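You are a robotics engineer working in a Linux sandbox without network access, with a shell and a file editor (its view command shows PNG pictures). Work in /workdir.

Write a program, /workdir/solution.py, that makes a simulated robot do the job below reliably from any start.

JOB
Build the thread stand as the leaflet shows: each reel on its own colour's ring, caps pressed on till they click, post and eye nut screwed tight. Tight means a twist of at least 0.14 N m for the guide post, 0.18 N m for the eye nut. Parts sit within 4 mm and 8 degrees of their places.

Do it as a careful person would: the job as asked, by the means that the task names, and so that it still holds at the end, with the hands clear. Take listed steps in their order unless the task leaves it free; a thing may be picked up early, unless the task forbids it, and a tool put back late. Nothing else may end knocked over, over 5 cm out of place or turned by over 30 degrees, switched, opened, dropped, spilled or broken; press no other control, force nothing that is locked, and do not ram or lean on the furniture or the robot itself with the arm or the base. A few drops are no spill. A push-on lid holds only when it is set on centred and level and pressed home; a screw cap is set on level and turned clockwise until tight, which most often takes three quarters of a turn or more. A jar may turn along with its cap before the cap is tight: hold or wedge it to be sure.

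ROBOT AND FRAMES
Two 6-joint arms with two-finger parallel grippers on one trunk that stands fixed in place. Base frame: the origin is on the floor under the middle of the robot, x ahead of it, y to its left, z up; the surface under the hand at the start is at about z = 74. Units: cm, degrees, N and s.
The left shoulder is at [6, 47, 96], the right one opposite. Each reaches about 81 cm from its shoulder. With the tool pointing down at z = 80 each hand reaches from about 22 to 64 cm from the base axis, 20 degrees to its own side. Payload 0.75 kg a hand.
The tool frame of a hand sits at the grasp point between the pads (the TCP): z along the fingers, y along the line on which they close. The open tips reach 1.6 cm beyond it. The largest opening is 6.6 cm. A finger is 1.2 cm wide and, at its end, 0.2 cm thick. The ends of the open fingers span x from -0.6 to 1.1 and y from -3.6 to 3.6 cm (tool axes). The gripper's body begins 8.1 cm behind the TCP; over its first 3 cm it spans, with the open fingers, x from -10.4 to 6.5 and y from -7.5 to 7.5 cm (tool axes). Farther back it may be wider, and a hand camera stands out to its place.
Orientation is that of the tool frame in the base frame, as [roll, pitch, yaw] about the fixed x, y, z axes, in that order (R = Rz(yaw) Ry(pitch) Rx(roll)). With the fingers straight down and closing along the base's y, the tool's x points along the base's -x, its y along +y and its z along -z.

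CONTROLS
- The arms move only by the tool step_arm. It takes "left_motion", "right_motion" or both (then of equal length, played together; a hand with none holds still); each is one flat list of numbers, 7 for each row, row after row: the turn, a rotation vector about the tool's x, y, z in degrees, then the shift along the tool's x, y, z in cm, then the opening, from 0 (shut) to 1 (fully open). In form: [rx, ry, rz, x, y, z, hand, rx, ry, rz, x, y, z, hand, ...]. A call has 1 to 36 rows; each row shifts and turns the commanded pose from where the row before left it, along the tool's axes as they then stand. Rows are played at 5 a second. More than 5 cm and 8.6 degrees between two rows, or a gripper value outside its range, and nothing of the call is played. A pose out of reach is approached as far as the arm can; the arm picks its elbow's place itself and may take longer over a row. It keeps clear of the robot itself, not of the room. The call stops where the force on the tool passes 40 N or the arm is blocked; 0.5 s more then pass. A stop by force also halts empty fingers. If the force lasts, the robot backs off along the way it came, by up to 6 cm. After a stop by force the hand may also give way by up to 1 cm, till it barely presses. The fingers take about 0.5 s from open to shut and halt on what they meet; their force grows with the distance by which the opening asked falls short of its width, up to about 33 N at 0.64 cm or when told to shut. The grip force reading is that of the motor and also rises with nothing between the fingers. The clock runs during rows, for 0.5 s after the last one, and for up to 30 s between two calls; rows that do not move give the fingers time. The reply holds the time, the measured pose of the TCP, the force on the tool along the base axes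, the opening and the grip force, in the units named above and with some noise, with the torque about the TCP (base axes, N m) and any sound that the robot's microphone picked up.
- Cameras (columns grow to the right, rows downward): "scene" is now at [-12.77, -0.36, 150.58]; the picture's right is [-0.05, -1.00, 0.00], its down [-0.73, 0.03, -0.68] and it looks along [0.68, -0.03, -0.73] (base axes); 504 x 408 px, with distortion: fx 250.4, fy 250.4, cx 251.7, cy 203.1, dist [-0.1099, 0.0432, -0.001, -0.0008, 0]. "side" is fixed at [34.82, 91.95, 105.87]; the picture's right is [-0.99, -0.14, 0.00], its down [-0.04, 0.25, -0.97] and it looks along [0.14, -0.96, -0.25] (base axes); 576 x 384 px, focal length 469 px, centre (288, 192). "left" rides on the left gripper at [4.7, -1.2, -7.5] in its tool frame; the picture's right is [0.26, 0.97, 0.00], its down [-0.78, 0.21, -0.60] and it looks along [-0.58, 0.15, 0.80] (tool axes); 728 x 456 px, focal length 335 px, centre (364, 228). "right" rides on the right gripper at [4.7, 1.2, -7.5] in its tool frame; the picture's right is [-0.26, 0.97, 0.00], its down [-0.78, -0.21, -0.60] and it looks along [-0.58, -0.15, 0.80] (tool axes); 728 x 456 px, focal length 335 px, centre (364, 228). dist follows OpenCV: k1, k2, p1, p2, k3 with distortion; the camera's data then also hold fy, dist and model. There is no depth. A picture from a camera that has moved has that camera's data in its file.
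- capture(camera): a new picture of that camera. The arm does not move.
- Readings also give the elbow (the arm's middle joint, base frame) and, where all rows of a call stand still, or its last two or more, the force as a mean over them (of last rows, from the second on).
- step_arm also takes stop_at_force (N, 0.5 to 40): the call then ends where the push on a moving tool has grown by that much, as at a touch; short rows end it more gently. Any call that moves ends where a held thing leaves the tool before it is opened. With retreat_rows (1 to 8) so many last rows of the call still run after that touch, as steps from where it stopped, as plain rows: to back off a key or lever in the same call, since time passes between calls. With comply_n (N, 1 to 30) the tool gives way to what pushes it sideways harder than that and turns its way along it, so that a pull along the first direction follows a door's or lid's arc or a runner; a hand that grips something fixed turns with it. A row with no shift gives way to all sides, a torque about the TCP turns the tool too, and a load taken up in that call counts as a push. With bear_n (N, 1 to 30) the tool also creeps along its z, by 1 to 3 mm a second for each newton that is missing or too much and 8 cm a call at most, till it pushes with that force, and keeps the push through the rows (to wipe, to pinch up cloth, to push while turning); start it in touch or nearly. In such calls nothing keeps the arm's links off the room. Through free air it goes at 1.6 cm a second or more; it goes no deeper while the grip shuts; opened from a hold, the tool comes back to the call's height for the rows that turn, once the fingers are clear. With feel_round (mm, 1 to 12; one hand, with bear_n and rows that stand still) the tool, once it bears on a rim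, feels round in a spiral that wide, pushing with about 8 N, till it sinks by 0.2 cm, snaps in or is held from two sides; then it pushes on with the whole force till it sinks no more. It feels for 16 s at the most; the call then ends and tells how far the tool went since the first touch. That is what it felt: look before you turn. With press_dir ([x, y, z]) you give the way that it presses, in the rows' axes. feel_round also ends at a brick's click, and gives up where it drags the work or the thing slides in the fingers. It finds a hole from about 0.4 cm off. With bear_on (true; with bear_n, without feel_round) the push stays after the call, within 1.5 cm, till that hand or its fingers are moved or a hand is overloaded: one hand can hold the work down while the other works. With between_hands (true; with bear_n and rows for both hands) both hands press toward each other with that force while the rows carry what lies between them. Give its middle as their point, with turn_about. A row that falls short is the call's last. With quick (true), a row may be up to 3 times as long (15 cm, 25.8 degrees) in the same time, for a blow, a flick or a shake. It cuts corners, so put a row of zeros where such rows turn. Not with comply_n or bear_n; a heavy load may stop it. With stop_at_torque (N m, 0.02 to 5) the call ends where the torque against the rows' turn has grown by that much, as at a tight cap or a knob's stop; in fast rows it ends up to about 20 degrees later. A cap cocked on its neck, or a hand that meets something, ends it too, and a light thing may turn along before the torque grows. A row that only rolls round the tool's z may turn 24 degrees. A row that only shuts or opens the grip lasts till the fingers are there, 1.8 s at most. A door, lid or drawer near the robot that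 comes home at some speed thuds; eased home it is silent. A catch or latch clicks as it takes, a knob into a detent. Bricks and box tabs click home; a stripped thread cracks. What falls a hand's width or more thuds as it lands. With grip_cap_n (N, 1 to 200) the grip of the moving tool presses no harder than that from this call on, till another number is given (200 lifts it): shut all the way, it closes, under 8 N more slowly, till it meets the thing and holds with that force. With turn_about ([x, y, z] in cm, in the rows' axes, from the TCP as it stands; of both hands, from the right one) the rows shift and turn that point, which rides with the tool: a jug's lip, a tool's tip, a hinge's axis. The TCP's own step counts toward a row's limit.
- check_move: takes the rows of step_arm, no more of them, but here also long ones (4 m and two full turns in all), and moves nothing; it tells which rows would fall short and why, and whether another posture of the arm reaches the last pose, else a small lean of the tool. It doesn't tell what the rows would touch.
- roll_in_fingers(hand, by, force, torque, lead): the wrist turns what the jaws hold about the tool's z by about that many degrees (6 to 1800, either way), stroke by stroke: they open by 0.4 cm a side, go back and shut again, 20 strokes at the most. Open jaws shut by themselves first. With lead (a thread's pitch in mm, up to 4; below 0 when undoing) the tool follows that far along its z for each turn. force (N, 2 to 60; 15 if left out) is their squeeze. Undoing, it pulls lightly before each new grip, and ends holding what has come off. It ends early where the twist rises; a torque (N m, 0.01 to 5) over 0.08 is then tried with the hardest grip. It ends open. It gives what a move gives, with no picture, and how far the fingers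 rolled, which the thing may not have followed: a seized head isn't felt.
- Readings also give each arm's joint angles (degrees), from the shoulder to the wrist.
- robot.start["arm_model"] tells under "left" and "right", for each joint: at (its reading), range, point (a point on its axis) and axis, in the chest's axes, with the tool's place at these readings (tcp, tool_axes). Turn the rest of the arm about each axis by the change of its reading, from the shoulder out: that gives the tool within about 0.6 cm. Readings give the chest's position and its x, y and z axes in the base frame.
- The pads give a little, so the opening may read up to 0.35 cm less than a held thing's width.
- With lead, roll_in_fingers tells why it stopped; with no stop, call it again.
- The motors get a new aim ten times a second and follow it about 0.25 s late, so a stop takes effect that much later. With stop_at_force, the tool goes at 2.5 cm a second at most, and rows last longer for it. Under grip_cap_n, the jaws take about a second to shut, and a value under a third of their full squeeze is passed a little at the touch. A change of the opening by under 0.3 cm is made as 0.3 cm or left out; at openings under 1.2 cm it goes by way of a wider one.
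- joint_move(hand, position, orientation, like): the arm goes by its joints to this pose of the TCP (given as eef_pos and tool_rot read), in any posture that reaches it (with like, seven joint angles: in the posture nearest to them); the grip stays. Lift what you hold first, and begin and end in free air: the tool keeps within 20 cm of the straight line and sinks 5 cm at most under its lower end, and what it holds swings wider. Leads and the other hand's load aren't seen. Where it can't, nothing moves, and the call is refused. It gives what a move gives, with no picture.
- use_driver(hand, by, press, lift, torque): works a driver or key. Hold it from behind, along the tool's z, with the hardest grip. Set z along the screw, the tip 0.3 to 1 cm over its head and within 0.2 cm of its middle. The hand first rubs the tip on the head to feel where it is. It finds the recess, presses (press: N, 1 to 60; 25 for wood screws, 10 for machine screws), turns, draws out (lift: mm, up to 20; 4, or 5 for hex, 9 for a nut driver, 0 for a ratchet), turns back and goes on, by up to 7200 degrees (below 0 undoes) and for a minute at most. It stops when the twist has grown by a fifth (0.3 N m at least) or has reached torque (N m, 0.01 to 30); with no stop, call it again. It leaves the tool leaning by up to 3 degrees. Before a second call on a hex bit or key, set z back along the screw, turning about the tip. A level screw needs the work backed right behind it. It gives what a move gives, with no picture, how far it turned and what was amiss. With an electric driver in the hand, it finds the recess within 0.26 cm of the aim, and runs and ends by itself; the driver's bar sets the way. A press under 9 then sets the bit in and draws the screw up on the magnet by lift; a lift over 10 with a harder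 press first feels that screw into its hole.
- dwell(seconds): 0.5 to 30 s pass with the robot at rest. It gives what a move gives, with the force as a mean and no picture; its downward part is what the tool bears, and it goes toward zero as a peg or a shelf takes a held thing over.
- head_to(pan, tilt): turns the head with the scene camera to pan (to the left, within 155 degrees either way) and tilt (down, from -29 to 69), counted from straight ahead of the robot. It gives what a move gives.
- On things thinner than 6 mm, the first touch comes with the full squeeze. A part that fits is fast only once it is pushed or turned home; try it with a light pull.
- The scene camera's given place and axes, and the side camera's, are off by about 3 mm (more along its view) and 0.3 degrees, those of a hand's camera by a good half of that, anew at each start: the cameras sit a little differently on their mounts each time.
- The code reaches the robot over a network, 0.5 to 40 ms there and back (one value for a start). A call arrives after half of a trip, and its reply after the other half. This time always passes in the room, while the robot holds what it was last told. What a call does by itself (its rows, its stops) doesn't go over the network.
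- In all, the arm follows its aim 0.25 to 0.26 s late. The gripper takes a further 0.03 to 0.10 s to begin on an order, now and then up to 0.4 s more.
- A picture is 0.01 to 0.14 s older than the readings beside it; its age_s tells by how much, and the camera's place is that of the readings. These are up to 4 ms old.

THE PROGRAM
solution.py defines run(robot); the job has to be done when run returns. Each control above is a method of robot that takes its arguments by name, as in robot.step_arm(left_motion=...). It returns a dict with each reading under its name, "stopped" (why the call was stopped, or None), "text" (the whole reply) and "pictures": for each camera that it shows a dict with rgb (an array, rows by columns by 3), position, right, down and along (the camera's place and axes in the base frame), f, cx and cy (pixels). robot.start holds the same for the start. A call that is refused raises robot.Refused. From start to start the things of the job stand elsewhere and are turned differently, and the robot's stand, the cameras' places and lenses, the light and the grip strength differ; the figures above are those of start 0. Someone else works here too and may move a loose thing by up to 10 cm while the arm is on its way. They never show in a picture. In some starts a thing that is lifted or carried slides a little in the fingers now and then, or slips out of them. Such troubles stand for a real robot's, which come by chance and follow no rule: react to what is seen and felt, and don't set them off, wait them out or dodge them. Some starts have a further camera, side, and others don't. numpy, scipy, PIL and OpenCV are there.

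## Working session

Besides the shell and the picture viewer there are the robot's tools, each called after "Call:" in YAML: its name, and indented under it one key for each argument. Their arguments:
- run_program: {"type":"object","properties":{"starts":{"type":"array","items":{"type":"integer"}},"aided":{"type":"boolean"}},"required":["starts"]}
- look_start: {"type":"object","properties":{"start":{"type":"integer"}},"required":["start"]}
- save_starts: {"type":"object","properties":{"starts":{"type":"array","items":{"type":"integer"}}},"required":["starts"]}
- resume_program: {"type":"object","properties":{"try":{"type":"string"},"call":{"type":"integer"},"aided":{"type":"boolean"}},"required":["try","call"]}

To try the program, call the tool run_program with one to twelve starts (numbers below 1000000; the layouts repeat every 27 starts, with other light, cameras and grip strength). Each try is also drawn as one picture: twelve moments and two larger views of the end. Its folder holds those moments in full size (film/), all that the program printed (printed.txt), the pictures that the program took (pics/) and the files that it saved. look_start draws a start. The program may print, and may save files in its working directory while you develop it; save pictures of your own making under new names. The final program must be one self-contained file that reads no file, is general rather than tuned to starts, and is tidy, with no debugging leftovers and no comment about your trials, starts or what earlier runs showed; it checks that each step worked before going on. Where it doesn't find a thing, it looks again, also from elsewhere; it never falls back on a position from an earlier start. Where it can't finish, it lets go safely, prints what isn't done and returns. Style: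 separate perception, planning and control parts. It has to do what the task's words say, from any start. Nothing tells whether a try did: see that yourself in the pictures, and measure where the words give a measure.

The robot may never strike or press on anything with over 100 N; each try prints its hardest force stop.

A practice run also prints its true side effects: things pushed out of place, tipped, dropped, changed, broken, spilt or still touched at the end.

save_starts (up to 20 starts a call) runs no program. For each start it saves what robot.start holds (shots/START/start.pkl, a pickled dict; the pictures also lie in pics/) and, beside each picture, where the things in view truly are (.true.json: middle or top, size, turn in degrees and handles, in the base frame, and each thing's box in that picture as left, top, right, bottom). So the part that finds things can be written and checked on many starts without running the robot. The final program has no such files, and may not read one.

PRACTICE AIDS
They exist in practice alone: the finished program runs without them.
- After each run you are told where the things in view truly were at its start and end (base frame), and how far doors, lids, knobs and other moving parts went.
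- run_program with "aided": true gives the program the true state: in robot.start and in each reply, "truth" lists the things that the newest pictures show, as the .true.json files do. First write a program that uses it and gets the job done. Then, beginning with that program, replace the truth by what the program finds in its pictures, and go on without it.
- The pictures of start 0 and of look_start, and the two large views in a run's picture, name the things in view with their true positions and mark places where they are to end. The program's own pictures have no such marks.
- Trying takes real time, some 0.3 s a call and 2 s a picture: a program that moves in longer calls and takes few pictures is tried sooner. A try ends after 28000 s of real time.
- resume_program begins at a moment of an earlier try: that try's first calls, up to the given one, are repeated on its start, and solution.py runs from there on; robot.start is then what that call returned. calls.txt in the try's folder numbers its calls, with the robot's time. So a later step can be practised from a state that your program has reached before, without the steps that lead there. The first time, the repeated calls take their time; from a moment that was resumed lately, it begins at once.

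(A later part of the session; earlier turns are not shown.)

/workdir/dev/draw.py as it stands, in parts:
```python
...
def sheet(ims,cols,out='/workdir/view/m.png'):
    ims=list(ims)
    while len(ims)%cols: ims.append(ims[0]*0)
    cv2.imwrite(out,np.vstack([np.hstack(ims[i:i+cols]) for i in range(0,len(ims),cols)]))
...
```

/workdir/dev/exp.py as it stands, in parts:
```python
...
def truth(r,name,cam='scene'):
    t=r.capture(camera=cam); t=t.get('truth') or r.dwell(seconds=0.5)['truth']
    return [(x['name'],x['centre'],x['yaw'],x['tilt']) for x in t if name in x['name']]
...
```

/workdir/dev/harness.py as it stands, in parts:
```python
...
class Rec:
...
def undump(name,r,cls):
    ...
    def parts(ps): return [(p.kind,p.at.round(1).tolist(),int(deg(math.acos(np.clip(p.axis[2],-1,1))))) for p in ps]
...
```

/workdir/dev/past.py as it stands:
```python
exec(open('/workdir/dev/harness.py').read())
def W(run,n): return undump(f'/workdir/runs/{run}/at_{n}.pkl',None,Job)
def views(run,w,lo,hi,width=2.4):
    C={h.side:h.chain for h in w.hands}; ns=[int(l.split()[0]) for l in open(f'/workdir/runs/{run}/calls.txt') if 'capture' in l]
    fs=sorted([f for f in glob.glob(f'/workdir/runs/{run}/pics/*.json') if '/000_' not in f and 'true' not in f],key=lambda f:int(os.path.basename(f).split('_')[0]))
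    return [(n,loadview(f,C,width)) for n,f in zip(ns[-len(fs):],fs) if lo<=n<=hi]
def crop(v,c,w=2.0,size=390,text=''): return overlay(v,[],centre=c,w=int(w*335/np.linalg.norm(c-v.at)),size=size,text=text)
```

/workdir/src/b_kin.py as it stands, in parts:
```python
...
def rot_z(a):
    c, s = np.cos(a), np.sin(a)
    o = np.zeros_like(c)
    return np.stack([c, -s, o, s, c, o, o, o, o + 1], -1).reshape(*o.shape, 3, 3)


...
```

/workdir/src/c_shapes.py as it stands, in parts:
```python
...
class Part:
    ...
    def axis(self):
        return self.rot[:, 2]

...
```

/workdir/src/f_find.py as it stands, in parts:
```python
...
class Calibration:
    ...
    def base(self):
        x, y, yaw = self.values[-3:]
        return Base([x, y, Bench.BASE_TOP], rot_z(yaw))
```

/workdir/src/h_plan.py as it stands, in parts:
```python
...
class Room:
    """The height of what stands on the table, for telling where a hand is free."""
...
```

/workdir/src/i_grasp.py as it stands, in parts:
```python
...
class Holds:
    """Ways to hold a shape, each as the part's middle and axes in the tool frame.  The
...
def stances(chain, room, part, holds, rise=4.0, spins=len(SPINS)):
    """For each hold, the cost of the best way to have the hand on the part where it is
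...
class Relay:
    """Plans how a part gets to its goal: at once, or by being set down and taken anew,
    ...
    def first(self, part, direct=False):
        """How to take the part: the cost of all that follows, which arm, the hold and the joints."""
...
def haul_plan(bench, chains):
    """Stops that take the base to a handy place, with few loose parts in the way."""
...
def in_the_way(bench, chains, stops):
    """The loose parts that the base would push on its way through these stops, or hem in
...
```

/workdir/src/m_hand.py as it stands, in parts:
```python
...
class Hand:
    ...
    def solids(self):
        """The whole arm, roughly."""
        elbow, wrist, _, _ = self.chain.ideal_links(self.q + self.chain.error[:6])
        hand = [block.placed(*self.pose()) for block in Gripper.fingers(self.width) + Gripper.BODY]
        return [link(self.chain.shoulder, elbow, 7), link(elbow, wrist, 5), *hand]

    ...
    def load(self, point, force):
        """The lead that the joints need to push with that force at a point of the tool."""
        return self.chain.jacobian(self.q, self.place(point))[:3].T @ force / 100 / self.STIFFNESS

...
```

```bash
cd /workdir; cat src/f_find.py
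```

```text
class Plan:
    """A picture laid out flat on a level, as seen from above; rows run along x."""

    def __init__(self, view, centre, half, z, cell):
        self.view, self.cell = view, cell
        x, y = (c + np.arange(-int(h / cell), int(h / cell) + 1) * cell for c, h in zip(centre, half))
        self.points = np.stack(np.broadcast_arrays(x[:, None], y, z), -1)
        self.tone = np.log(view.sample(view.project(self.points)) + 8)

    def kernel(self, half):
        """Offsets (x, y) of the cells of a filter that reaches that far."""
        steps = np.arange(-int(half / self.cell), int(half / self.cell) + 1) * self.cell
        return np.stack(np.meshgrid(steps, steps, indexing="ij"), -1)

    @staticmethod
    def contrast(image, inner, outer):
        kernel = (inner / inner.sum() - outer / outer.sum()).astype(np.float32)
        return cv2.filter2D(image, -1, kernel, borderType=cv2.BORDER_REPLICATE)

    def shifted(self, image, offset):
        move = np.array([[1, 0, -offset[1] / self.cell], [0, 1, -offset[0] / self.cell]])
        return cv2.warpAffine(image, move, image.shape[1::-1])

    def cells(self, points):
        """Row and column, not rounded, in which the picture shows each point."""
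        eye, corner = self.view.at, self.points[0, 0]
        return (eye + (points - eye) * (eye[2] - corner[2]) / (eye[2] - points[:, 2:]) - corner)[:, :2] / self.cell

    def cover(self, dots):
        """The cells that a solid with these points covers."""
        dots = dots[dots[:, 2] < self.view.at[2] - 0.5]
        mask = np.zeros(self.points.shape[:2], np.uint8)
        if len(dots):
            cv2.fillConvexPoly(mask, cv2.convexHull(np.round(4 * self.cells(dots)[:, ::-1]).astype(np.int32)), 1, shift=2)
        return mask > 0

    def peak(self, image):
        cell = np.unravel_index(image.argmax(), image.shape)
        return image[cell], self.points[cell]


WORK_MIDDLE, WORK_HALF = (53, 0), (33, 62)
RING_TONES = np.array([[-0.22, 0.72, 0.03], [-0.45, 0.11, 1.15], [0.46, 0.75, 1.01], [-0.3, 0.6, 0.85]])


def find_base(view, centre, half, rises=(0,), yaws=np.radians(np.arange(0, 360, 4)), bench=None):
    """The base by its four rings, whose colours stand out from the wood round them.  What the
    bench has mounted on it is taken to hide as much of them as at its known place."""
    best = (0, None)
    for rise in rises:
        plan = Plan(view, centre, half, Bench.BASE_TOP + rise, 0.3)
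        offsets = plan.kernel(3)
        r = np.linalg.norm(offsets, axis=-1)
        rings = []
        for colour, tone in zip(Base.COLOURS, RING_TONES):
            shown = np.ones(r.shape)
            for part in bench.mounted() if bench else ():
                points = bench.base.hole(colour) + np.c_[offsets.reshape(-1, 2), np.zeros(r.size)]
                shown[part.hides(points, view.at).reshape(r.shape)] = 0.01
            step = plan.contrast(plan.tone, shown * (r > 1.65) * (r < 2.25), shown * (r > 2.5) * (r < 3))
            share = step @ tone / (tone @ tone)
            stray = np.linalg.norm(step - share[..., None] * tone, axis=-1) / np.linalg.norm(tone)
            rings.append(np.clip(share - stray, 0, 1).astype(np.float32))
        for yaw in yaws:
            found = [plan.shifted(ring, rot_z(yaw) @ hole) for ring, hole in zip(rings, Base.HOLES)]
            score, at = plan.peak(sum(np.sqrt(f) for f in found))
            if score > best[0]:
                best = (score, Base(at, rot_z(yaw)))
    return best[1] if best[0] > 1.7 else None


def find_mat(view):
    """The mat by its border, where grey felt meets the table's wood."""
    plan = Plan(view, WORK_MIDDLE, WORK_HALF, Bench.FELT, 0.5)
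    grey = plan.tone[..., 2] - plan.tone[..., 0]
    grey = np.clip((grey - np.percentile(grey, 25)) / 0.3, 0, 1)
    offsets = plan.kernel(42)
    best = (0, None)
    for yaw in np.radians(np.arange(-30, 31, 1.5)):
        inside = (Mat.HALF - np.abs(offsets @ rot_z(yaw)[:2, :2])).min(-1)
        score, at = plan.peak(plan.contrast(grey, (inside > 0) & (inside < 2), (inside < 0) & (inside > -2)))
        if score > best[0]:
            best = (score, Mat(at, rot_z(yaw)))
    return best[1] if best[0] > 0.25 else None


def find_leaflet(view, mat):
    """The leaflet, a big white sheet that leans back from its lower edge, as solids."""
    plan = Plan(view, WORK_MIDDLE, WORK_HALF, Bench.TABLE, 0.5)
    felt = np.median(plan.tone[mat.inside(plan.points) > 2], 0)
    tone = plan.tone - felt
    white = (tone[..., 0] - tone[..., 2] < 0.2) & (tone[..., 2] > 0.1) & (mat.inside(plan.points) < -1.5)
    white = cv2.morphologyEx((white & (plan.points[..., 0] > mat.at[0])).astype(np.uint8), cv2.MORPH_CLOSE, np.ones((3, 3)))
    white = cv2.morphologyEx(white, cv2.MORPH_OPEN, np.ones((3, 3)))
    _, labels, stats, _ = cv2.connectedComponentsWithStats(white)
    sheet = (white > 0) & (stats[labels, cv2.CC_STAT_AREA] * plan.cell ** 2 > 40)
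    if sheet.sum() * plan.cell ** 2 < 200:
        return []
    columns = np.flatnonzero(sheet.any(0))
    edge = plan.points[sheet.argmax(0)[columns], columns]
    turns = rot_z(np.radians(np.arange(-40, 41)))
    depths = edge @ turns[..., 0].T
    turn = turns[(np.abs(depths - np.percentile(depths, 30, 0)) < 0.6).sum(0).argmax()]
    edge = edge @ turn
    front = np.percentile(edge[:, 0], 30)
    ends = edge[edge[:, 0] < front + 8, 1]
    corners = [(front + back, y, Bench.TABLE + up) for back, up in ((-0.5, 0), (5, 31), (20, 31), (20, 0))
               for y in (ends.min() - 1, ends.max() + 1)]
    return [Block(np.array(corners) @ turn.T)]


class Calibration:
    """Learns how both arms differ from their readings, from what their cameras see of
    the base.  The base may have stood in several places."""

    ARM_SPREAD = np.r_[np.radians([2.5] * 6), [0.5] * 3, np.radians([0.25] * 2), [0.12] * 3, np.radians([0.2] * 3)]
    ARM_NOISE = np.diag(np.square([0.035] * 3 + [0.001] * 3))

    def __init__(self, chains):
        self.chains = chains
        self.sightings = {side: [] for side in chains}
        self.guess = np.zeros(34)
        self.spread = np.tile(self.ARM_SPREAD, 2)
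        self.values = self.guess.copy()

    def add_place(self, base, spread):
        place = [*base.at[:2], base.yaw]
        self.guess, self.values = np.r_[self.guess, place], np.r_[self.values, place]
        self.spread = np.r_[self.spread, spread, spread, 0.03 * spread]

    def add(self, side, view, fit):
        axes = np.kron(np.eye(2), view.rot)
        doubt = np.linalg.inv(axes.T @ fit.information @ axes) + self.ARM_NOISE
        self.sightings[side].append((view.q, len(self.values) - 3, (fit.thing.at - view.at) @ view.rot,
                                     view.rot.T @ fit.thing.rot, np.linalg.cholesky(np.linalg.inv(doubt)).T))
        self.values = least_squares(self.misses, self.values, x_scale=self.spread, loss="soft_l1", f_scale=3,
                                    max_nfev=12).x
        for chain, error in zip(self.chains.values(), self.values[:34].reshape(2, 17)):
            chain.error = error

    def misses(self, values):
        misses = [(values - self.guess) / self.spread]
        for (side, chain), error in zip(self.chains.items(), values[:34].reshape(2, 17)):
            if self.sightings[side]:
                q, place, at, rot, weight = map(np.array, zip(*self.sightings[side]))
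                eye_at, eye_rot = chain.eye(q, error)
                base_at = np.c_[values[place], values[place + 1], np.full(len(q), Bench.BASE_TOP)]
                miss = np.c_[np.einsum("ni,nij->nj", base_at - eye_at, eye_rot) - at,
                             log_rot(inverse(eye_rot) @ rot_z(values[place + 2]) @ inverse(rot))]
                misses.append(np.einsum("nij,nj->ni", weight, miss).ravel())
        return np.concatenate(misses)

    @property
    def base(self):
        x, y, yaw = self.values[-3:]
        return Base([x, y, Bench.BASE_TOP], rot_z(yaw))
```

```bash
cd /workdir; cat > dev/a1.py <<'E'
exec(open('/workdir/dev/past.py').read())
for run,f,kind in (('020_start286','surveyed.pkl','silver'),('020_start271','at_267.pkl','green')):
    w=undump(f'/workdir/runs/{run}/{f}',None,Job); b=w.bench
    print(run,'base',b.base.at,deg(b.base.yaw),'mat',b.mat.at, deg(math.atan2(b.mat.rot[1,0],b.mat.rot[0,0])))
    print('leaflet',[l.corners.round(1).tolist() for l in b.leaflet])
    for p in b.loose: print('  ',p.kind,p.at.round(1),p.axis.round(2))
    part=[p for p in b.loose if p.kind==kind][0]
    holds=Holds.all(REEL)
    for name,sol in (('all',b.solids(part)),('noleaf',[s for s in b.solids(part) if s not in b.leaflet]),('nospindle',[s for s in b.solids(part) if not(isinstance(s,Part) and s.shape is SPINDLE)]),('nobase',b.solids(part,b.base)),('none',b.mat.solids()[:1])):
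        room=Room(sol)
        print(name,[np.round((stances(c,room,part,holds)[0]+holds.cost).min(),2) for c in w.chains])
E
OMP_NUM_THREADS=1 python dev/a1.py; sed -n 30,45p runs/020_start271/log.txt | cut -c1-220
```

```text
020_start286 base [33.19 13.72 78.3 ] 2.4220273960491046 mat [44.17 -7.73 75.05] -0.1614773188163545
leaflet [[[63.8, -25.8, 74.0], [68.6, 20.2, 74.0], [69.3, -26.4, 105.0], [74.1, 19.6, 105.0], [84.2, -27.9, 105.0], [89.0, 18.0, 105.0], [84.2, -27.9, 74.0], [89.0, 18.0, 74.0]]]
   spindle [51.2  6.3 79.3] [0. 0. 1.]
   spindle [51.2 11.3 79.3] [0. 0. 1.]
   spindle [51.2 16.3 79.3] [0. 0. 1.]
   spindle [51.2 21.3 79.3] [0. 0. 1.]
   post [ 51.1 -21.7  82.7] [0. 0. 1.]
   cap [ 46.3 -46.6  74.5] [-0.  0.  1.]
   nut [ 42.  -39.2  76.3] [ 0.85  0.53 -0.03]
   teal [ 45.9 -18.1  76.4] [0.15 0.99 0.  ]
   cap [ 38.9 -31.9  75.7] [0. 0. 1.]
   cap [ 32.2 -14.5  75.7] [0. 0. 1.]
   disc [ 56.5 -19.3  75.6] [ 0. -0.  1.]
   green [ 65.7 -43.5  75.3] [ 0.58  0.82 -0.  ]
   silver [44.9 11.3 76.5] [-0.18  0.98  0.  ]
   blue [50.9 30.6 75.3] [ 0.41  0.91 -0.  ]
   cap [34.8 32.6 74.5] [-0.  0.  1.]
all [np.float64(0.12), np.float64(inf)]
noleaf [np.float64(0.12), np.float64(inf)]
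nospindle [np.float64(0.02), np.float64(0.99)]
nobase [np.float64(0.11), np.float64(1.53)]
none [np.float64(0.02), np.float64(0.99)]
020_start271 base [38.04 -6.92 78.3 ] -88.66144789010612 mat [44.66 -7.41 75.09] 0.30288448080724467
leaflet [[[63.7, -28.3, 74.0], [67.8, 18.0, 74.0], [69.2, -28.8, 105.0], [73.3, 17.5, 105.0], [84.2, -30.1, 105.0], [88.2, 16.2, 105.0], [84.2, -30.1, 74.0], [88.2, 16.2, 74.0]]]
   post [ 51.7 -21.4  82.7] [0. 0. 1.]
   cap [ 53.9 -37.9  75.6] [-0.  0.  1.]
   nut [ 47.  -41.1  76.3] [ 0.94 -0.35  0.02]
   cap [ 47.3 -24.6  75.6] [0. 0. 1.]
   teal [ 36.8 -24.5  76.4] [0.78 0.63 0.  ]
   disc [ 57.6 -24.1  75.5] [ 0. -0.  1.]
   green [ 67.2 -30.7  75.3] [-0.54  0.84 -0.  ]
   silver [45.5 15.6 76.5] [ 0.23  0.97 -0.  ]
   cap [42.6  8.4 75.6] [ 0. -0.  1.]
   cap [49.  31.  74.5] [-0.  0.  1.]
   blue [33.5 35.4 75.4] [ 1.    0.07 -0.  ]
all [np.float64(inf), np.float64(inf)]
noleaf [np.float64(inf), np.float64(0.75)]
nospindle [np.float64(inf), np.float64(inf)]
nobase [np.float64(inf), np.float64(inf)]
none [np.float64(inf), np.float64(0.65)]
    #216 t438 hover r 0.05 t -0.03 z 0.20 | peck r -0.04 t 0.02 z -0.19 | bear r -0.07 t 0.05 z -1.61 Fz 16 | end r -0.02 t -0.05 z -1.28 True 
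    seen spindle in the blue ring 0.82/68 [-0.04 0.05 0.05] 0.8
#230 t451 take spindle left [51.56 11.62 79.32] [0.00 0.00 1.00] lean 6 pitch 6 hold [0.26 0.00 0.25]
      in hand #238 t463 moved [0.02 0.03 -0.15] 1.6 deg
    held [0.34 0.03 0.15] 4 w 1.29
#238 t463 enter spindle in the silver ring lean 4
    #242 t469 hover r 0.10 t -0.01 z 0.33 | peck r -0.02 t -0.01 z -0.38 | bear r -0.06 t -0.01 z -1.53 Fz 13 | end r -0.08 t -0.04 z -1.34 True 
    seen spindle in the silver ring 0.82/75 [-0.10 0.11 0.24] 0.6
#264 t512 study [67.24 -30.70 75.25] 2 + [] - [] missing []
!!! Setback: no hand can get at the reel.
#264 t512 recover [('left', 2.87, None), ('right', 2.42, None)]
#271 t524 study [67.23 -30.70 75.30] 2 + [] - [] missing []
!!! Setback: no hand can get at the reel.
#271 t524 recover [('left', 2.87, None), ('right', 2.42, None)]
#278 t537 study [67.29 -30.65 75.24] 2 + [] - [] missing []
!!! Setback: no hand can get at the reel.
```

View /workdir/runs/020_start286/film.png

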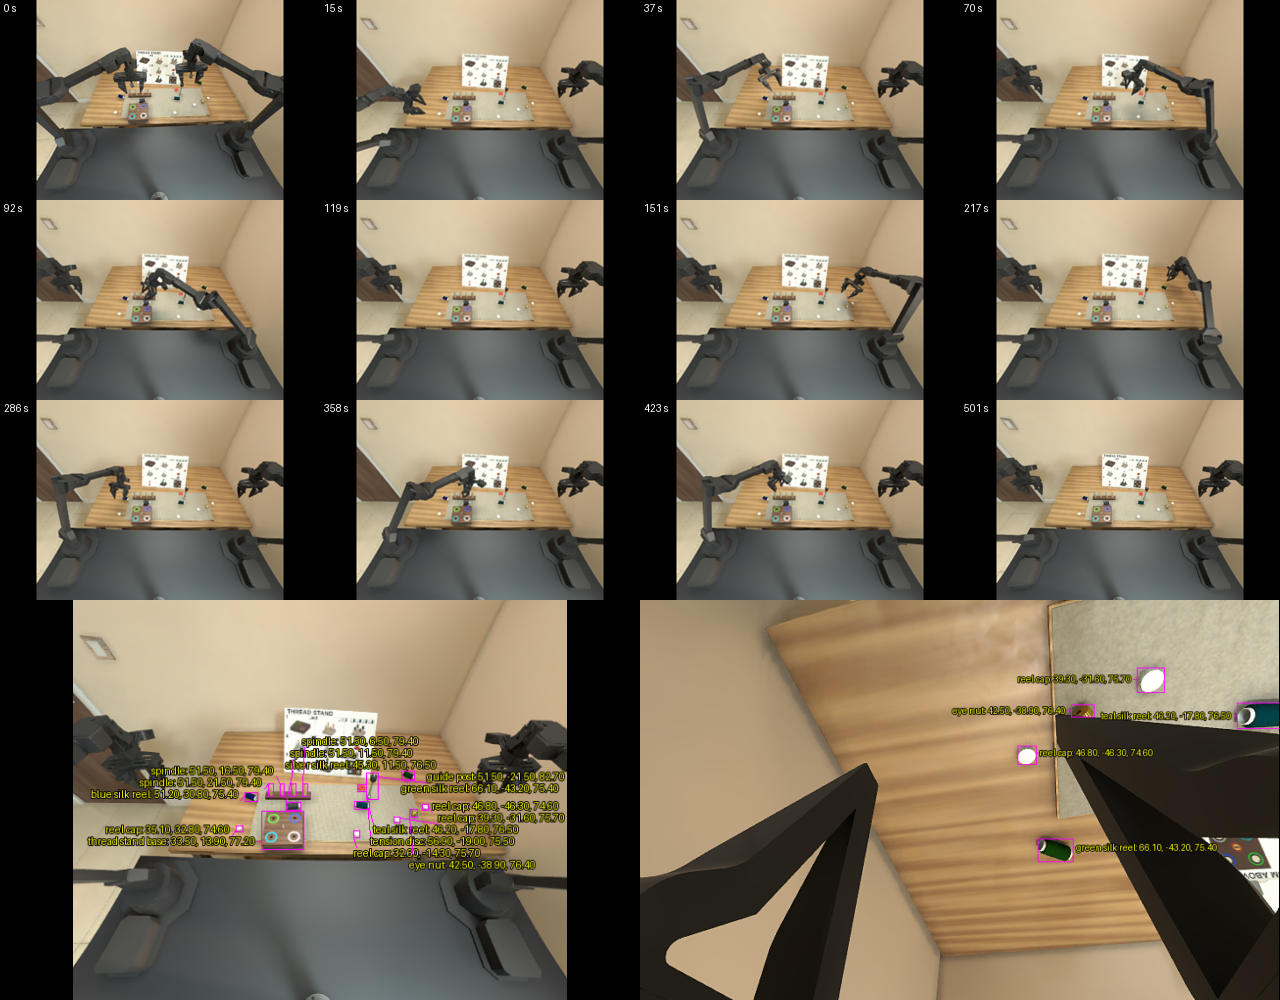

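```bash
cd /workdir; cat > dev/a2.py <<'E'
exec(open('/workdir/dev/past.py').read())
w=undump(f'/workdir/runs/020_start286/surveyed.pkl',None,Job); b=w.bench
stops=haul_plan(b,w.chains); print(stops); parts,avoid=in_the_way(b,w.chains,stops); print([(p.kind,p.at) for p in parts])
r=Relay(w.chains,b,parts[0],None,avoid); print('spots',np.round(r.spots,1)); print(r.first(parts[0])[:2])
T=pickle.load(open('/workdir/runs/020_start271/truth.pkl','rb'))
print({t['name']:t for _,_,tr in T for t in tr if isinstance(t,dict) and ('leaf' in t['name'] or 'green' in t['name'])})
E
OMP_NUM_THREADS=1 python dev/a2.py; ls runs/020_start271/pics | grep png | sed -n '1,8p;60,90p'; cat dev/mosaic.py | head -30
```

```text
[array([36. , -3. , 78.3])]
[('silver', array([44.95, 11.27, 76.49]))]
spots [[ 50.7  -6.2  75.1]
 [ 32.6 -23.2  75. ]
 [ 54.7  -0.3  75.1]
 [ 36.6 -18.2  75. ]
 [ 51.6 -35.2  75. ]
 [ 47.6 -30.2  75. ]]
(np.float64(inf), np.int64(0))
{'green silk reel': {'name': 'green silk reel', 'centre': [66.9, -30.8, 75.4], 'size': [2.7, 2.7, 5.8], 'yaw': -147.0, 'tilt': 90, 'foot_top_z': [73.5, 77.2]}}
000_left.png
000_right.png
000_scene.png
000_side.png
005_scene.png
008_left.png
010_left.png
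013_left.png
243_left.png
245_left.png
259_left.png
263_left.png
265_left.png
267_left.png
271_left.png
273_left.png
275_left.png
288_left.png
292_left.png
296_right.png
299_right.png
304_right.png
307_right.png
312_right.png
314_right.png
319_right.png
321_right.png
327_right.png
329_right.png
334_right.png
336_right.png
342_right.png
344_right.png
349_right.png
351_right.png
356_right.png
358_right.png
364_right.png
366_right.png
import sys, cv2, numpy as np
def mosaic(files, out, cols=2, scale=1.0, flip=True, crop=None):
    ims=[]
    for f in files:
        a=cv2.imread(f)
        if crop: a=a[crop[1]:crop[3],crop[0]:crop[2]]
        if flip and ('left' in f or 'right' in f): a=a[::-1,::-1]
        a=cv2.resize(a,None,fx=scale,fy=scale,interpolation=cv2.INTER_CUBIC if scale>1 else cv2.INTER_AREA)
        cv2.putText(a,f.split('/')[-1][:-4],(3,14),0,0.5,(0,255,255),1)
        ims.append(a)
    h=max(i.shape[0] for i in ims); w=max(i.shape[1] for i in ims)
    rows=(len(ims)+cols-1)//cols
    g=np.zeros((rows*h,cols*w,3),np.uint8)
    for k,i in enumerate(ims): g[k//cols*h:k//cols*h+i.shape[0],k%cols*w:k%cols*w+i.shape[1]]=i
    cv2.imwrite(out,g)
if __name__=='__main__':
    import argparse
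    ap=argparse.ArgumentParser(); ap.add_argument('files',nargs='+'); ap.add_argument('-c',type=int,default=2); ap.add_argument('-s',type=float,default=1); ap.add_argument('--crop',default=None); ap.add_argument('-o',default='view/m.png')
    a=ap.parse_args()
    mosaic(a.files,a.o,a.c,a.s,crop=[int(v) for v in a.crop.split(',')] if a.crop else None)
```

```bash
cd /workdir; cat dev/draw.py; cat > dev/a3.py <<'E'
exec(open('/workdir/dev/past.py').read())
run='020_start271'
w=W(run,267); b=w.bench
vs=views(run,w,255,275,6)
ims=[]
for n,v in vs:
    a=np.array(Image.open([f for f in glob.glob(f'runs/{run}/pics/*.png')][0]))
    im=v.rgb.copy() if hasattr(v,'rgb') else None
    print(n,[k for k in v.__dict__])
    break
E
OMP_NUM_THREADS=1 python dev/a3.py; python dev/mosaic.py runs/020_start271/pics/005_scene.png runs/020_start271/pics/000_side.png runs/020_start271/pics/29[69]_right.png -c 2 -s 1 -o view/m.png
```

```text
def overlay(view,things,solids=(),w=None,size=400,centre=None,text='',flip=True):
    c=view.project(things[0].at if centre is None else centre)
    if w is None:
        t=things[0]; w=int((np.hypot(t.shape.radius,t.shape.length/2) if hasattr(t,'shape') else 9)*1.25*view.focal/np.linalg.norm(t.at-view.at))+4
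    k=size/(2*w); M=np.array([[k,0,size/2-k*c[0]],[0,k,size/2-k*c[1]]])
    if flip: M=np.array([[-k,0,size/2+k*c[0]],[0,-k,size/2+k*c[1]]])
    im=cv2.warpAffine(view.rgb,M,(size,size),flags=cv2.INTER_CUBIC)[...,::-1].copy()
    for t in things:
        p,_=t.lines(view.at,3*np.linalg.norm(t.at-view.at)/view.focal); p=p[view.shows(p,solids)]
        for u in view.project(p)@M[:,:2].T+M[:,2]: cv2.circle(im,tuple(np.round(u*16).astype(int)),14,(255,0,255),-1,cv2.LINE_AA,4)
    for i,l in enumerate(text.split('\n')): cv2.putText(im,l,(3,13+13*i),0,0.42,(0,255,255))
    return im
def sheet(ims,cols,out='/workdir/view/m.png'):
    ims=list(ims)
    while len(ims)%cols: ims.append(ims[0]*0)
    cv2.imwrite(out,np.vstack([np.hstack(ims[i:i+cols]) for i in range(0,len(ims),cols)]))
V=lambda *a: np.array(a,float)
258 ['rgb', 'at', 'rot', 'own', 'focal', 'centre', 'chain', 'q', 'width']
```

View /workdir/view/m.png

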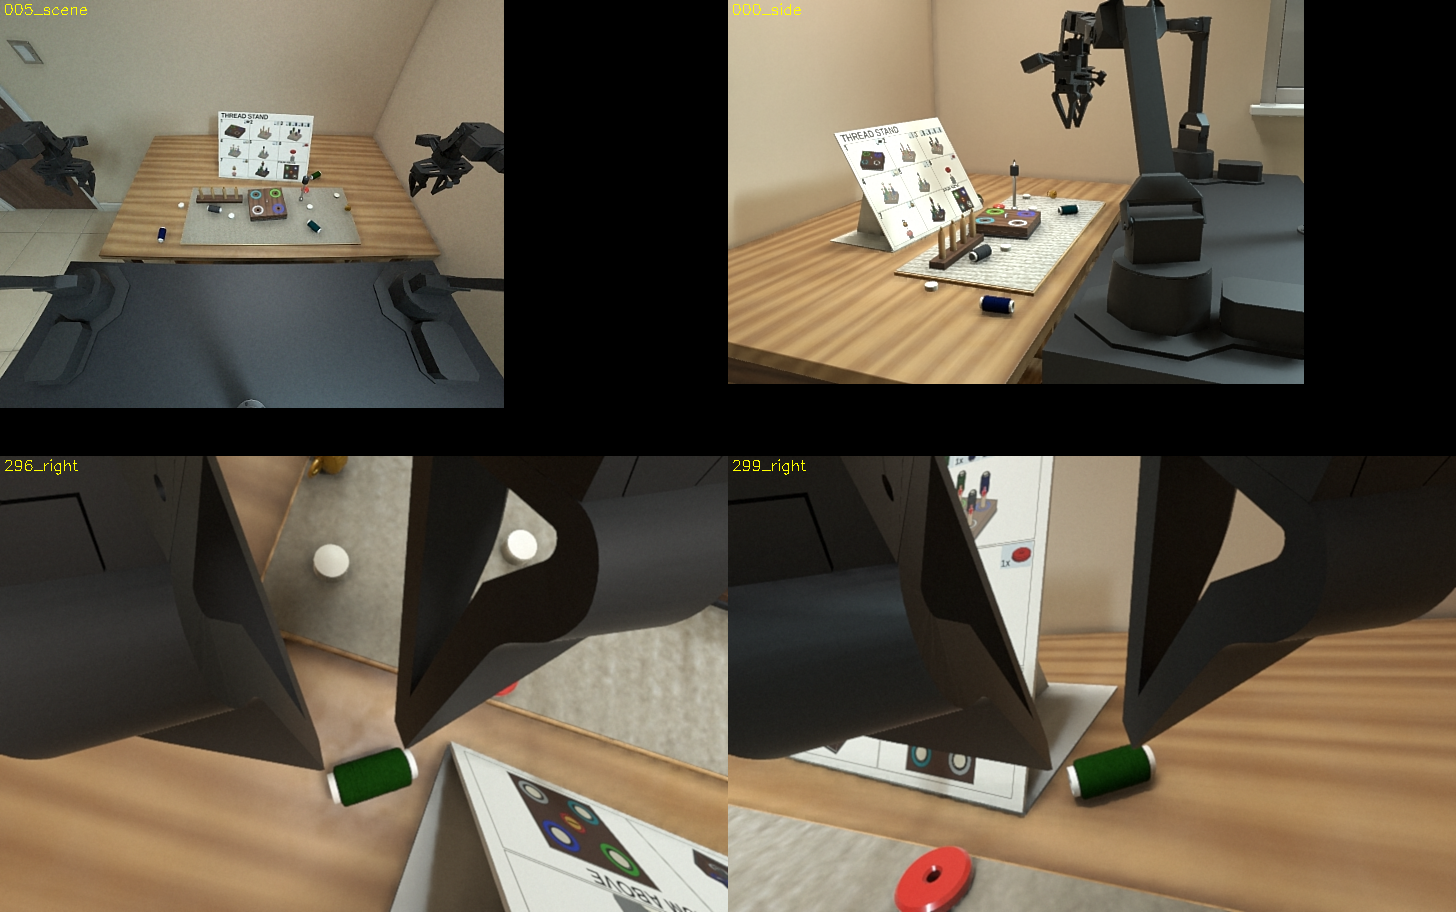

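```bash
cd /workdir; cat src/e_view.py; cat > dev/a4.py <<'E'
exec(open('/workdir/dev/past.py').read())
ims=[]
for run in sorted(glob.glob('runs/020_*')+glob.glob('runs/019_*')):
    f=sorted(x for x in glob.glob(run+'/pics/*_scene.png') if '/000_' not in x)[0]
    a=cv2.imread(f)[85:205,170:370]; a=cv2.resize(a,None,fx=2,fy=2,interpolation=cv2.INTER_CUBIC); cv2.putText(a,run[-3:],(3,14),0,0.5,(0,0,255)); ims.append(a)
sheet(ims,4)
E
OMP_NUM_THREADS=1 python dev/a4.py
```

```text
# =============================================================================
# Perception
# =============================================================================

class View:
    """A picture without distortion, the place of its camera, and the robot's own
    solids that stand in it."""

    def __init__(self, picture, at, rot, own=()):
        self.rgb, self.at, self.rot, self.own = picture["rgb"], at, rot, list(own)
        self.focal = picture["f"]
        self.centre = np.array([picture["cx"], picture["cy"]]) - 0.5
        if np.any(picture.get("dist", 0)):
            lens = np.array([[self.focal, 0, self.centre[0]], [0, picture["fy"], self.centre[1]], [0, 0, 1]])
            self.focal, self.centre = 2 * self.focal, 2 * self.centre
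            ideal = np.array([[self.focal, 0, self.centre[0]], [0, self.focal, self.centre[1]], [0, 0, 1]])
            size = (2 * self.rgb.shape[1], 2 * self.rgb.shape[0])
            maps = cv2.initUndistortRectifyMap(lens, np.array(picture["dist"], float), None, ideal, size, cv2.CV_32FC1)
            self.rgb = cv2.remap(self.rgb, *maps, cv2.INTER_CUBIC)

    def project(self, points):
        c = (points - self.at) @ self.rot
        return self.centre + self.focal * c[..., :2] / np.maximum(c[..., 2:], 0.1)

    def ray(self, pixel):
        d = (np.asarray(pixel, float) - self.centre) / self.focal
        return unit(np.concatenate([d, np.ones_like(d[..., :1])], -1)) @ self.rot.T

    def on_level(self, pixel, z):
        ray = self.ray(pixel)
        return self.at + ray * (z - self.at[2]) / ray[..., 2:]

    def sample(self, pixels):
        flat = pixels.reshape(len(pixels), -1, 2).astype(np.float32)
        colours = cv2.remap(self.rgb, flat, None, cv2.INTER_LINEAR, borderMode=cv2.BORDER_REPLICATE)
        return colours.reshape(*pixels.shape[:-1], 3).astype(np.float32)

    def shows(self, points, solids=(), border=3):
        """Which points lie in the picture with nothing in front of them."""
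        pixels = self.project(points)
        shown = np.all((pixels > border) & (pixels < np.array(self.rgb.shape[1::-1]) - 1 - border), 1)
        for solid in [*self.own, *solids]:
            if shown.any():
                shown[shown] = ~solid.hides(points[shown], self.at)
        return shown

    def edges(self, thing, solids, reach):
        """Look across each line of the thing for edges, `reach` pixels to either side.
        Gives how each line moves with the thing, and the edges' offsets and strengths."""
        points, tangents = thing.lines(self.at, 4 * np.linalg.norm(thing.at - self.at) / self.focal)
        shown = self.shows(points, solids)
        points, tangents = points[shown], tangents[shown]
        steps = np.arange(-reach - 1.5, reach + 1.6, 0.5)
        if not len(points):
            return np.zeros((0, 6)), np.zeros((0, len(steps) - 6)), np.zeros((0, len(steps) - 6))
        pixels = self.project(points)
        along = unit(self.project(points + 0.01 * tangents) - pixels + 1e-9)
        normal = along[:, ::-1] * [1, -1]
        grid = (pixels[:, None, None] + steps[:, None, None] * normal[:, None, None]
                + np.arange(-1.5, 1.6)[:, None] * along[:, None, None])
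        profile = self.sample(grid).mean(2)
        change = (profile[:, 4:] + profile[:, 3:-1] - profile[:, 1:-3] - profile[:, :-4]) / 3
        slope = np.linalg.norm(change, axis=2) / (6 + 0.03 * profile[:, 2:-2].mean(2))
        left, middle, right = slope[:, :-2], slope[:, 1:-1], slope[:, 2:]
        peak = (middle > left) & (middle >= right)
        offsets = steps[3:-3] + 0.25 * peak * (left - right) / np.minimum(left - 2 * middle + right, -1e-6)
        strengths = peak * middle ** 3 / (middle ** 3 + 1)
        c = (points - self.at) @ self.rot
        push = np.c_[normal, -np.einsum("ij,ij->i", normal, c[:, :2]) / c[:, 2]] * self.focal / c[:, 2:] @ self.rot.T
        return np.c_[push, np.cross(points - thing.at, push)], offsets, strengths


class HandView(View):
    """A hand camera's picture, with the joint readings that it was taken at."""

    def __init__(self, picture, chain, q, width):
        super().__init__(picture, *chain.eye(q))
        self.chain, self.q, self.width = chain, q, width
        self.update()

    def update(self):
        """Place the camera by what is now known of the arm."""
        self.at, self.rot = self.chain.eye(self.q)
        self.own = [finger.placed(*self.chain.pose(self.q)) for finger in Gripper.fingers(self.width)]
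        return self


class Fit:
    """Moves a thing till its lines lie on the pictures' edges.  `spread` says how far
    it may shift and turn from where it was, along the axes `frame`."""

    NOISE = 1.0     # pixels; neighbouring points of a line err together

    def __init__(self, thing, views, solids, spread, reaches=(6, 3, 2), frame=np.eye(3)):
        axes = np.kron(np.eye(2), frame)
        prior = axes @ np.diag(1 / np.square(spread)) @ axes.T
        at, rot = thing.at.copy(), thing.rot.copy()
        for reach in reaches:
            if isinstance(thing, Part) and thing.shape.ring:
                spin = self.best_spin(thing, views, solids, reach)
                thing.rot, rot = thing.rot @ spin, rot @ spin
            moves, offsets, strengths = map(np.vstack, zip(*[v.edges(thing, solids, reach) for v in views]))
            gone = np.r_[thing.at - at, log_rot(thing.rot @ rot.T)]
            step = np.zeros(6)
            for width in np.geomspace(reach / 2, max(0.6, reach / 5), 6):
                weights = strengths * np.exp(-0.5 * np.square((offsets - (moves @ step)[:, None]) / width))
                total = weights.sum(1) + 1e-9
                trust = total / (total + 0.25) / max(self.NOISE, width) ** 2
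                self.information = moves.T @ (moves * trust[:, None])
                pull = moves.T @ (trust * (weights * offsets).sum(1) / total)
                step = np.linalg.solve(self.information + prior, pull - prior @ gone)
            thing.at, thing.rot = thing.at + step[:3], exp_rot(step[3:]) @ thing.rot
        near = strengths * np.exp(-0.5 * np.square((offsets - (moves @ step)[:, None]) / 0.8))
        self.thing, self.count = thing, len(moves)
        self.support = near.max(1).sum() / (self.count + 5)
        self.clear = self.support > 0.42 and self.count > 25     # whether the pictures show it there

    @staticmethod
    def best_spin(part, views, solids, reach):
        """The turn about its axis that lays a part's ring best on the edges."""
        def support(spin):
            turned = copy.copy(part)
            turned.rot = part.rot @ spin
            _, offsets, strengths = map(np.vstack, zip(*[view.edges(turned, solids, reach) for view in views]))
            return (strengths * np.exp(-0.5 * np.square(offsets / (0.5 + reach / 4)))).max(1).sum() / (len(offsets) + 5)

        return max(rot_z(np.radians(np.arange(-90, 90, 15) if reach > 3 else [-6, 0, 6])), key=support)
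```

View /workdir/view/m.png

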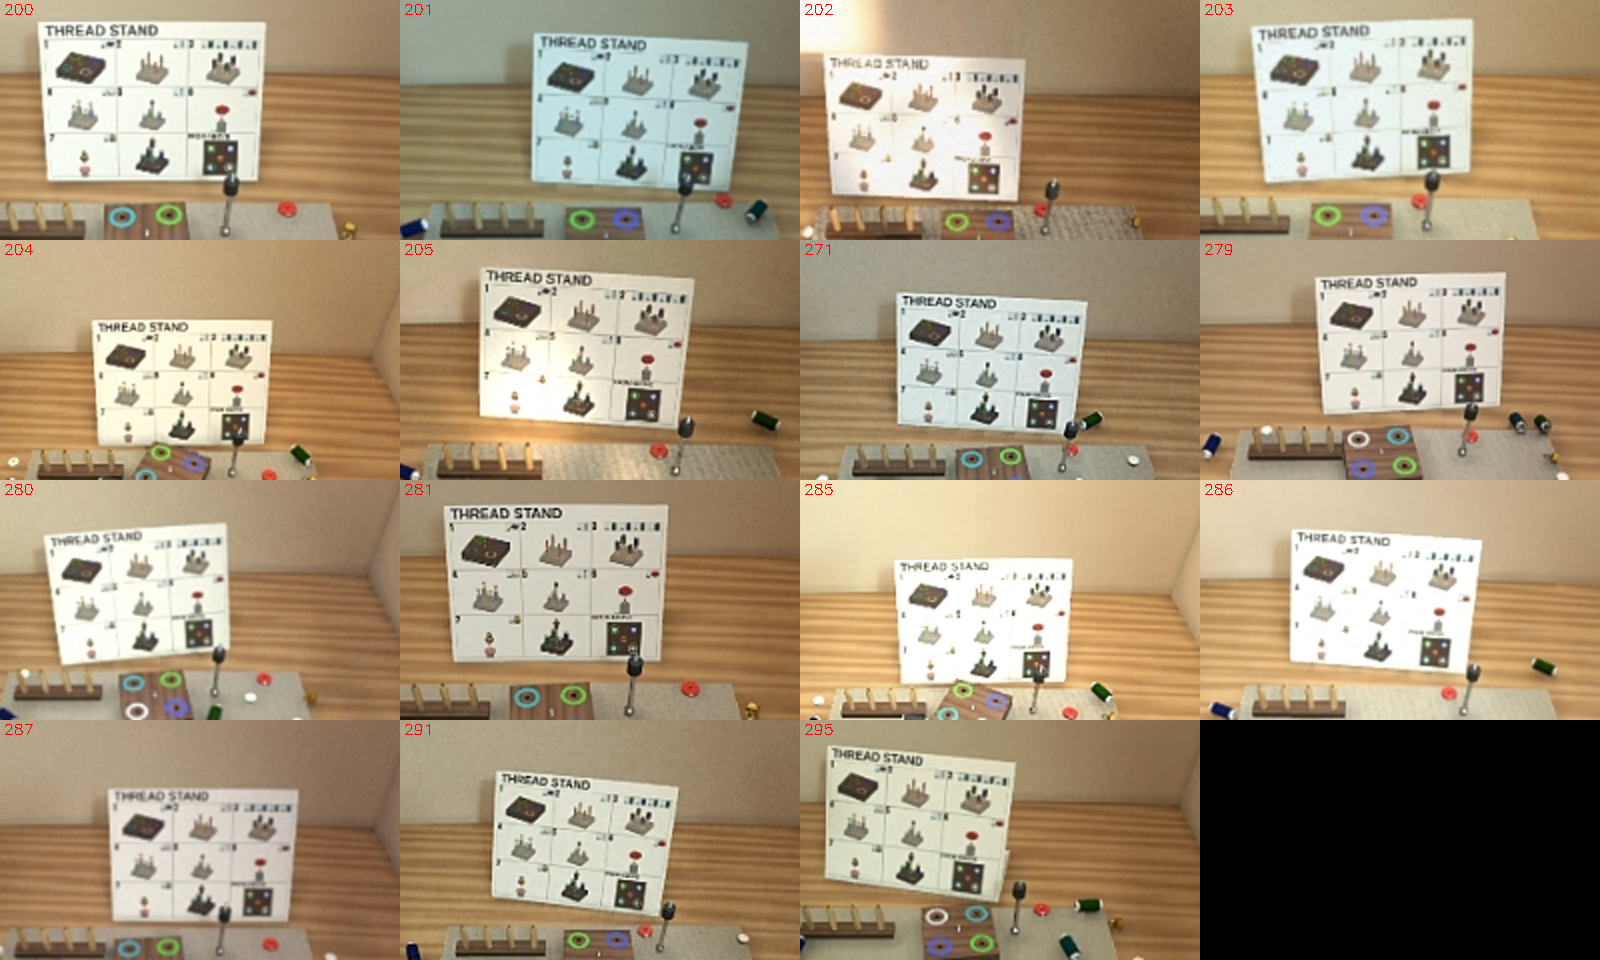

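```bash
cd /workdir; cat > dev/a5.py <<'E'
exec(open('/workdir/dev/past.py').read())
D={'019_start200':[(38,21),(266,22),(259,181),(46,181)],'019_start201':[(133,33),(348,42),(326,190),(131,181)],'020_start271':[(97,53),(288,62),(274,193),(96,184)],'020_start281':[(44,25),(268,25),(261,181),(53,181)],'020_start291':[(96,51),(279,67),(259,195),(92,176)],'020_start287':[(108,69),(299,69),(289,201),(113,200)],'020_start286':[(91,49),(282,60),(263,193),(90,181)]}
for run,c in D.items():
    f=sorted(x for x in glob.glob(f'runs/{run}/pics/*_scene.json') if '/000_' not in x)[0]; p=json.load(open(f))
    K=np.array([[p['f'],0,p['cx']],[0,p['fy'],p['cy']],[0,0,1]]); R=np.array([p['right'],p['down'],p['along']]).T
    px=np.array(c)/2+[170,85]
    def corners(v):
        x,y,yaw,lean,wd,h=v
        loc=np.array([[h*np.sin(lean),wd/2,h*np.cos(lean)],[h*np.sin(lean),-wd/2,h*np.cos(lean)],[0,-wd/2,0],[0,wd/2,0]])
        return [x,y,74.1]+loc@rot_z(yaw).T
    def res(v): return (cv2.projectPoints((corners(v)-p['position'])@R,np.zeros(3),np.zeros(3),K,np.array(p['dist']))[0][:,0]-px).ravel()
    s=least_squares(res,[65,0,0,0.4,42,30]); v=s.x
    print(run,v[:2].round(1),deg(v[2:4]).round(1),v[4:].round(1),'rms',np.sqrt((s.fun**2).mean()).round(2),corners(v)[2].round(1))
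E
OMP_NUM_THREADS=1 python dev/a5.py
```

```text
019_start200 [65.6  2.2] [-0.2 33.3] [42.8 30.5] rms 0.12 [ 65.5 -19.2  74.1]
019_start201 [ 64.7 -14. ] [-3.7 27. ] [41.8 30.1] rms 0.14 [ 63.4 -34.8  74.1]
020_start271 [66.3 -5.2] [-4.5 32.8] [43.4 30.3] rms 0.14 [ 64.6 -26.9  74.1]
020_start281 [65.5  1.4] [ 0.1 32.1] [42.6 30.3] rms 0.07 [ 65.5 -19.9  74.1]
020_start291 [67.  -2.6] [-9.4 29.2] [42.  29.9] rms 0.07 [ 63.6 -23.3  74.1]
020_start287 [62.3 -9. ] [ 0.3 31.3] [42.7 30.2] rms 0.21 [ 62.4 -30.4  74.1]
020_start286 [66.5 -3. ] [-6.2 27.9] [41.8 30.2] rms 0.32 [ 64.2 -23.7  74.1]
```

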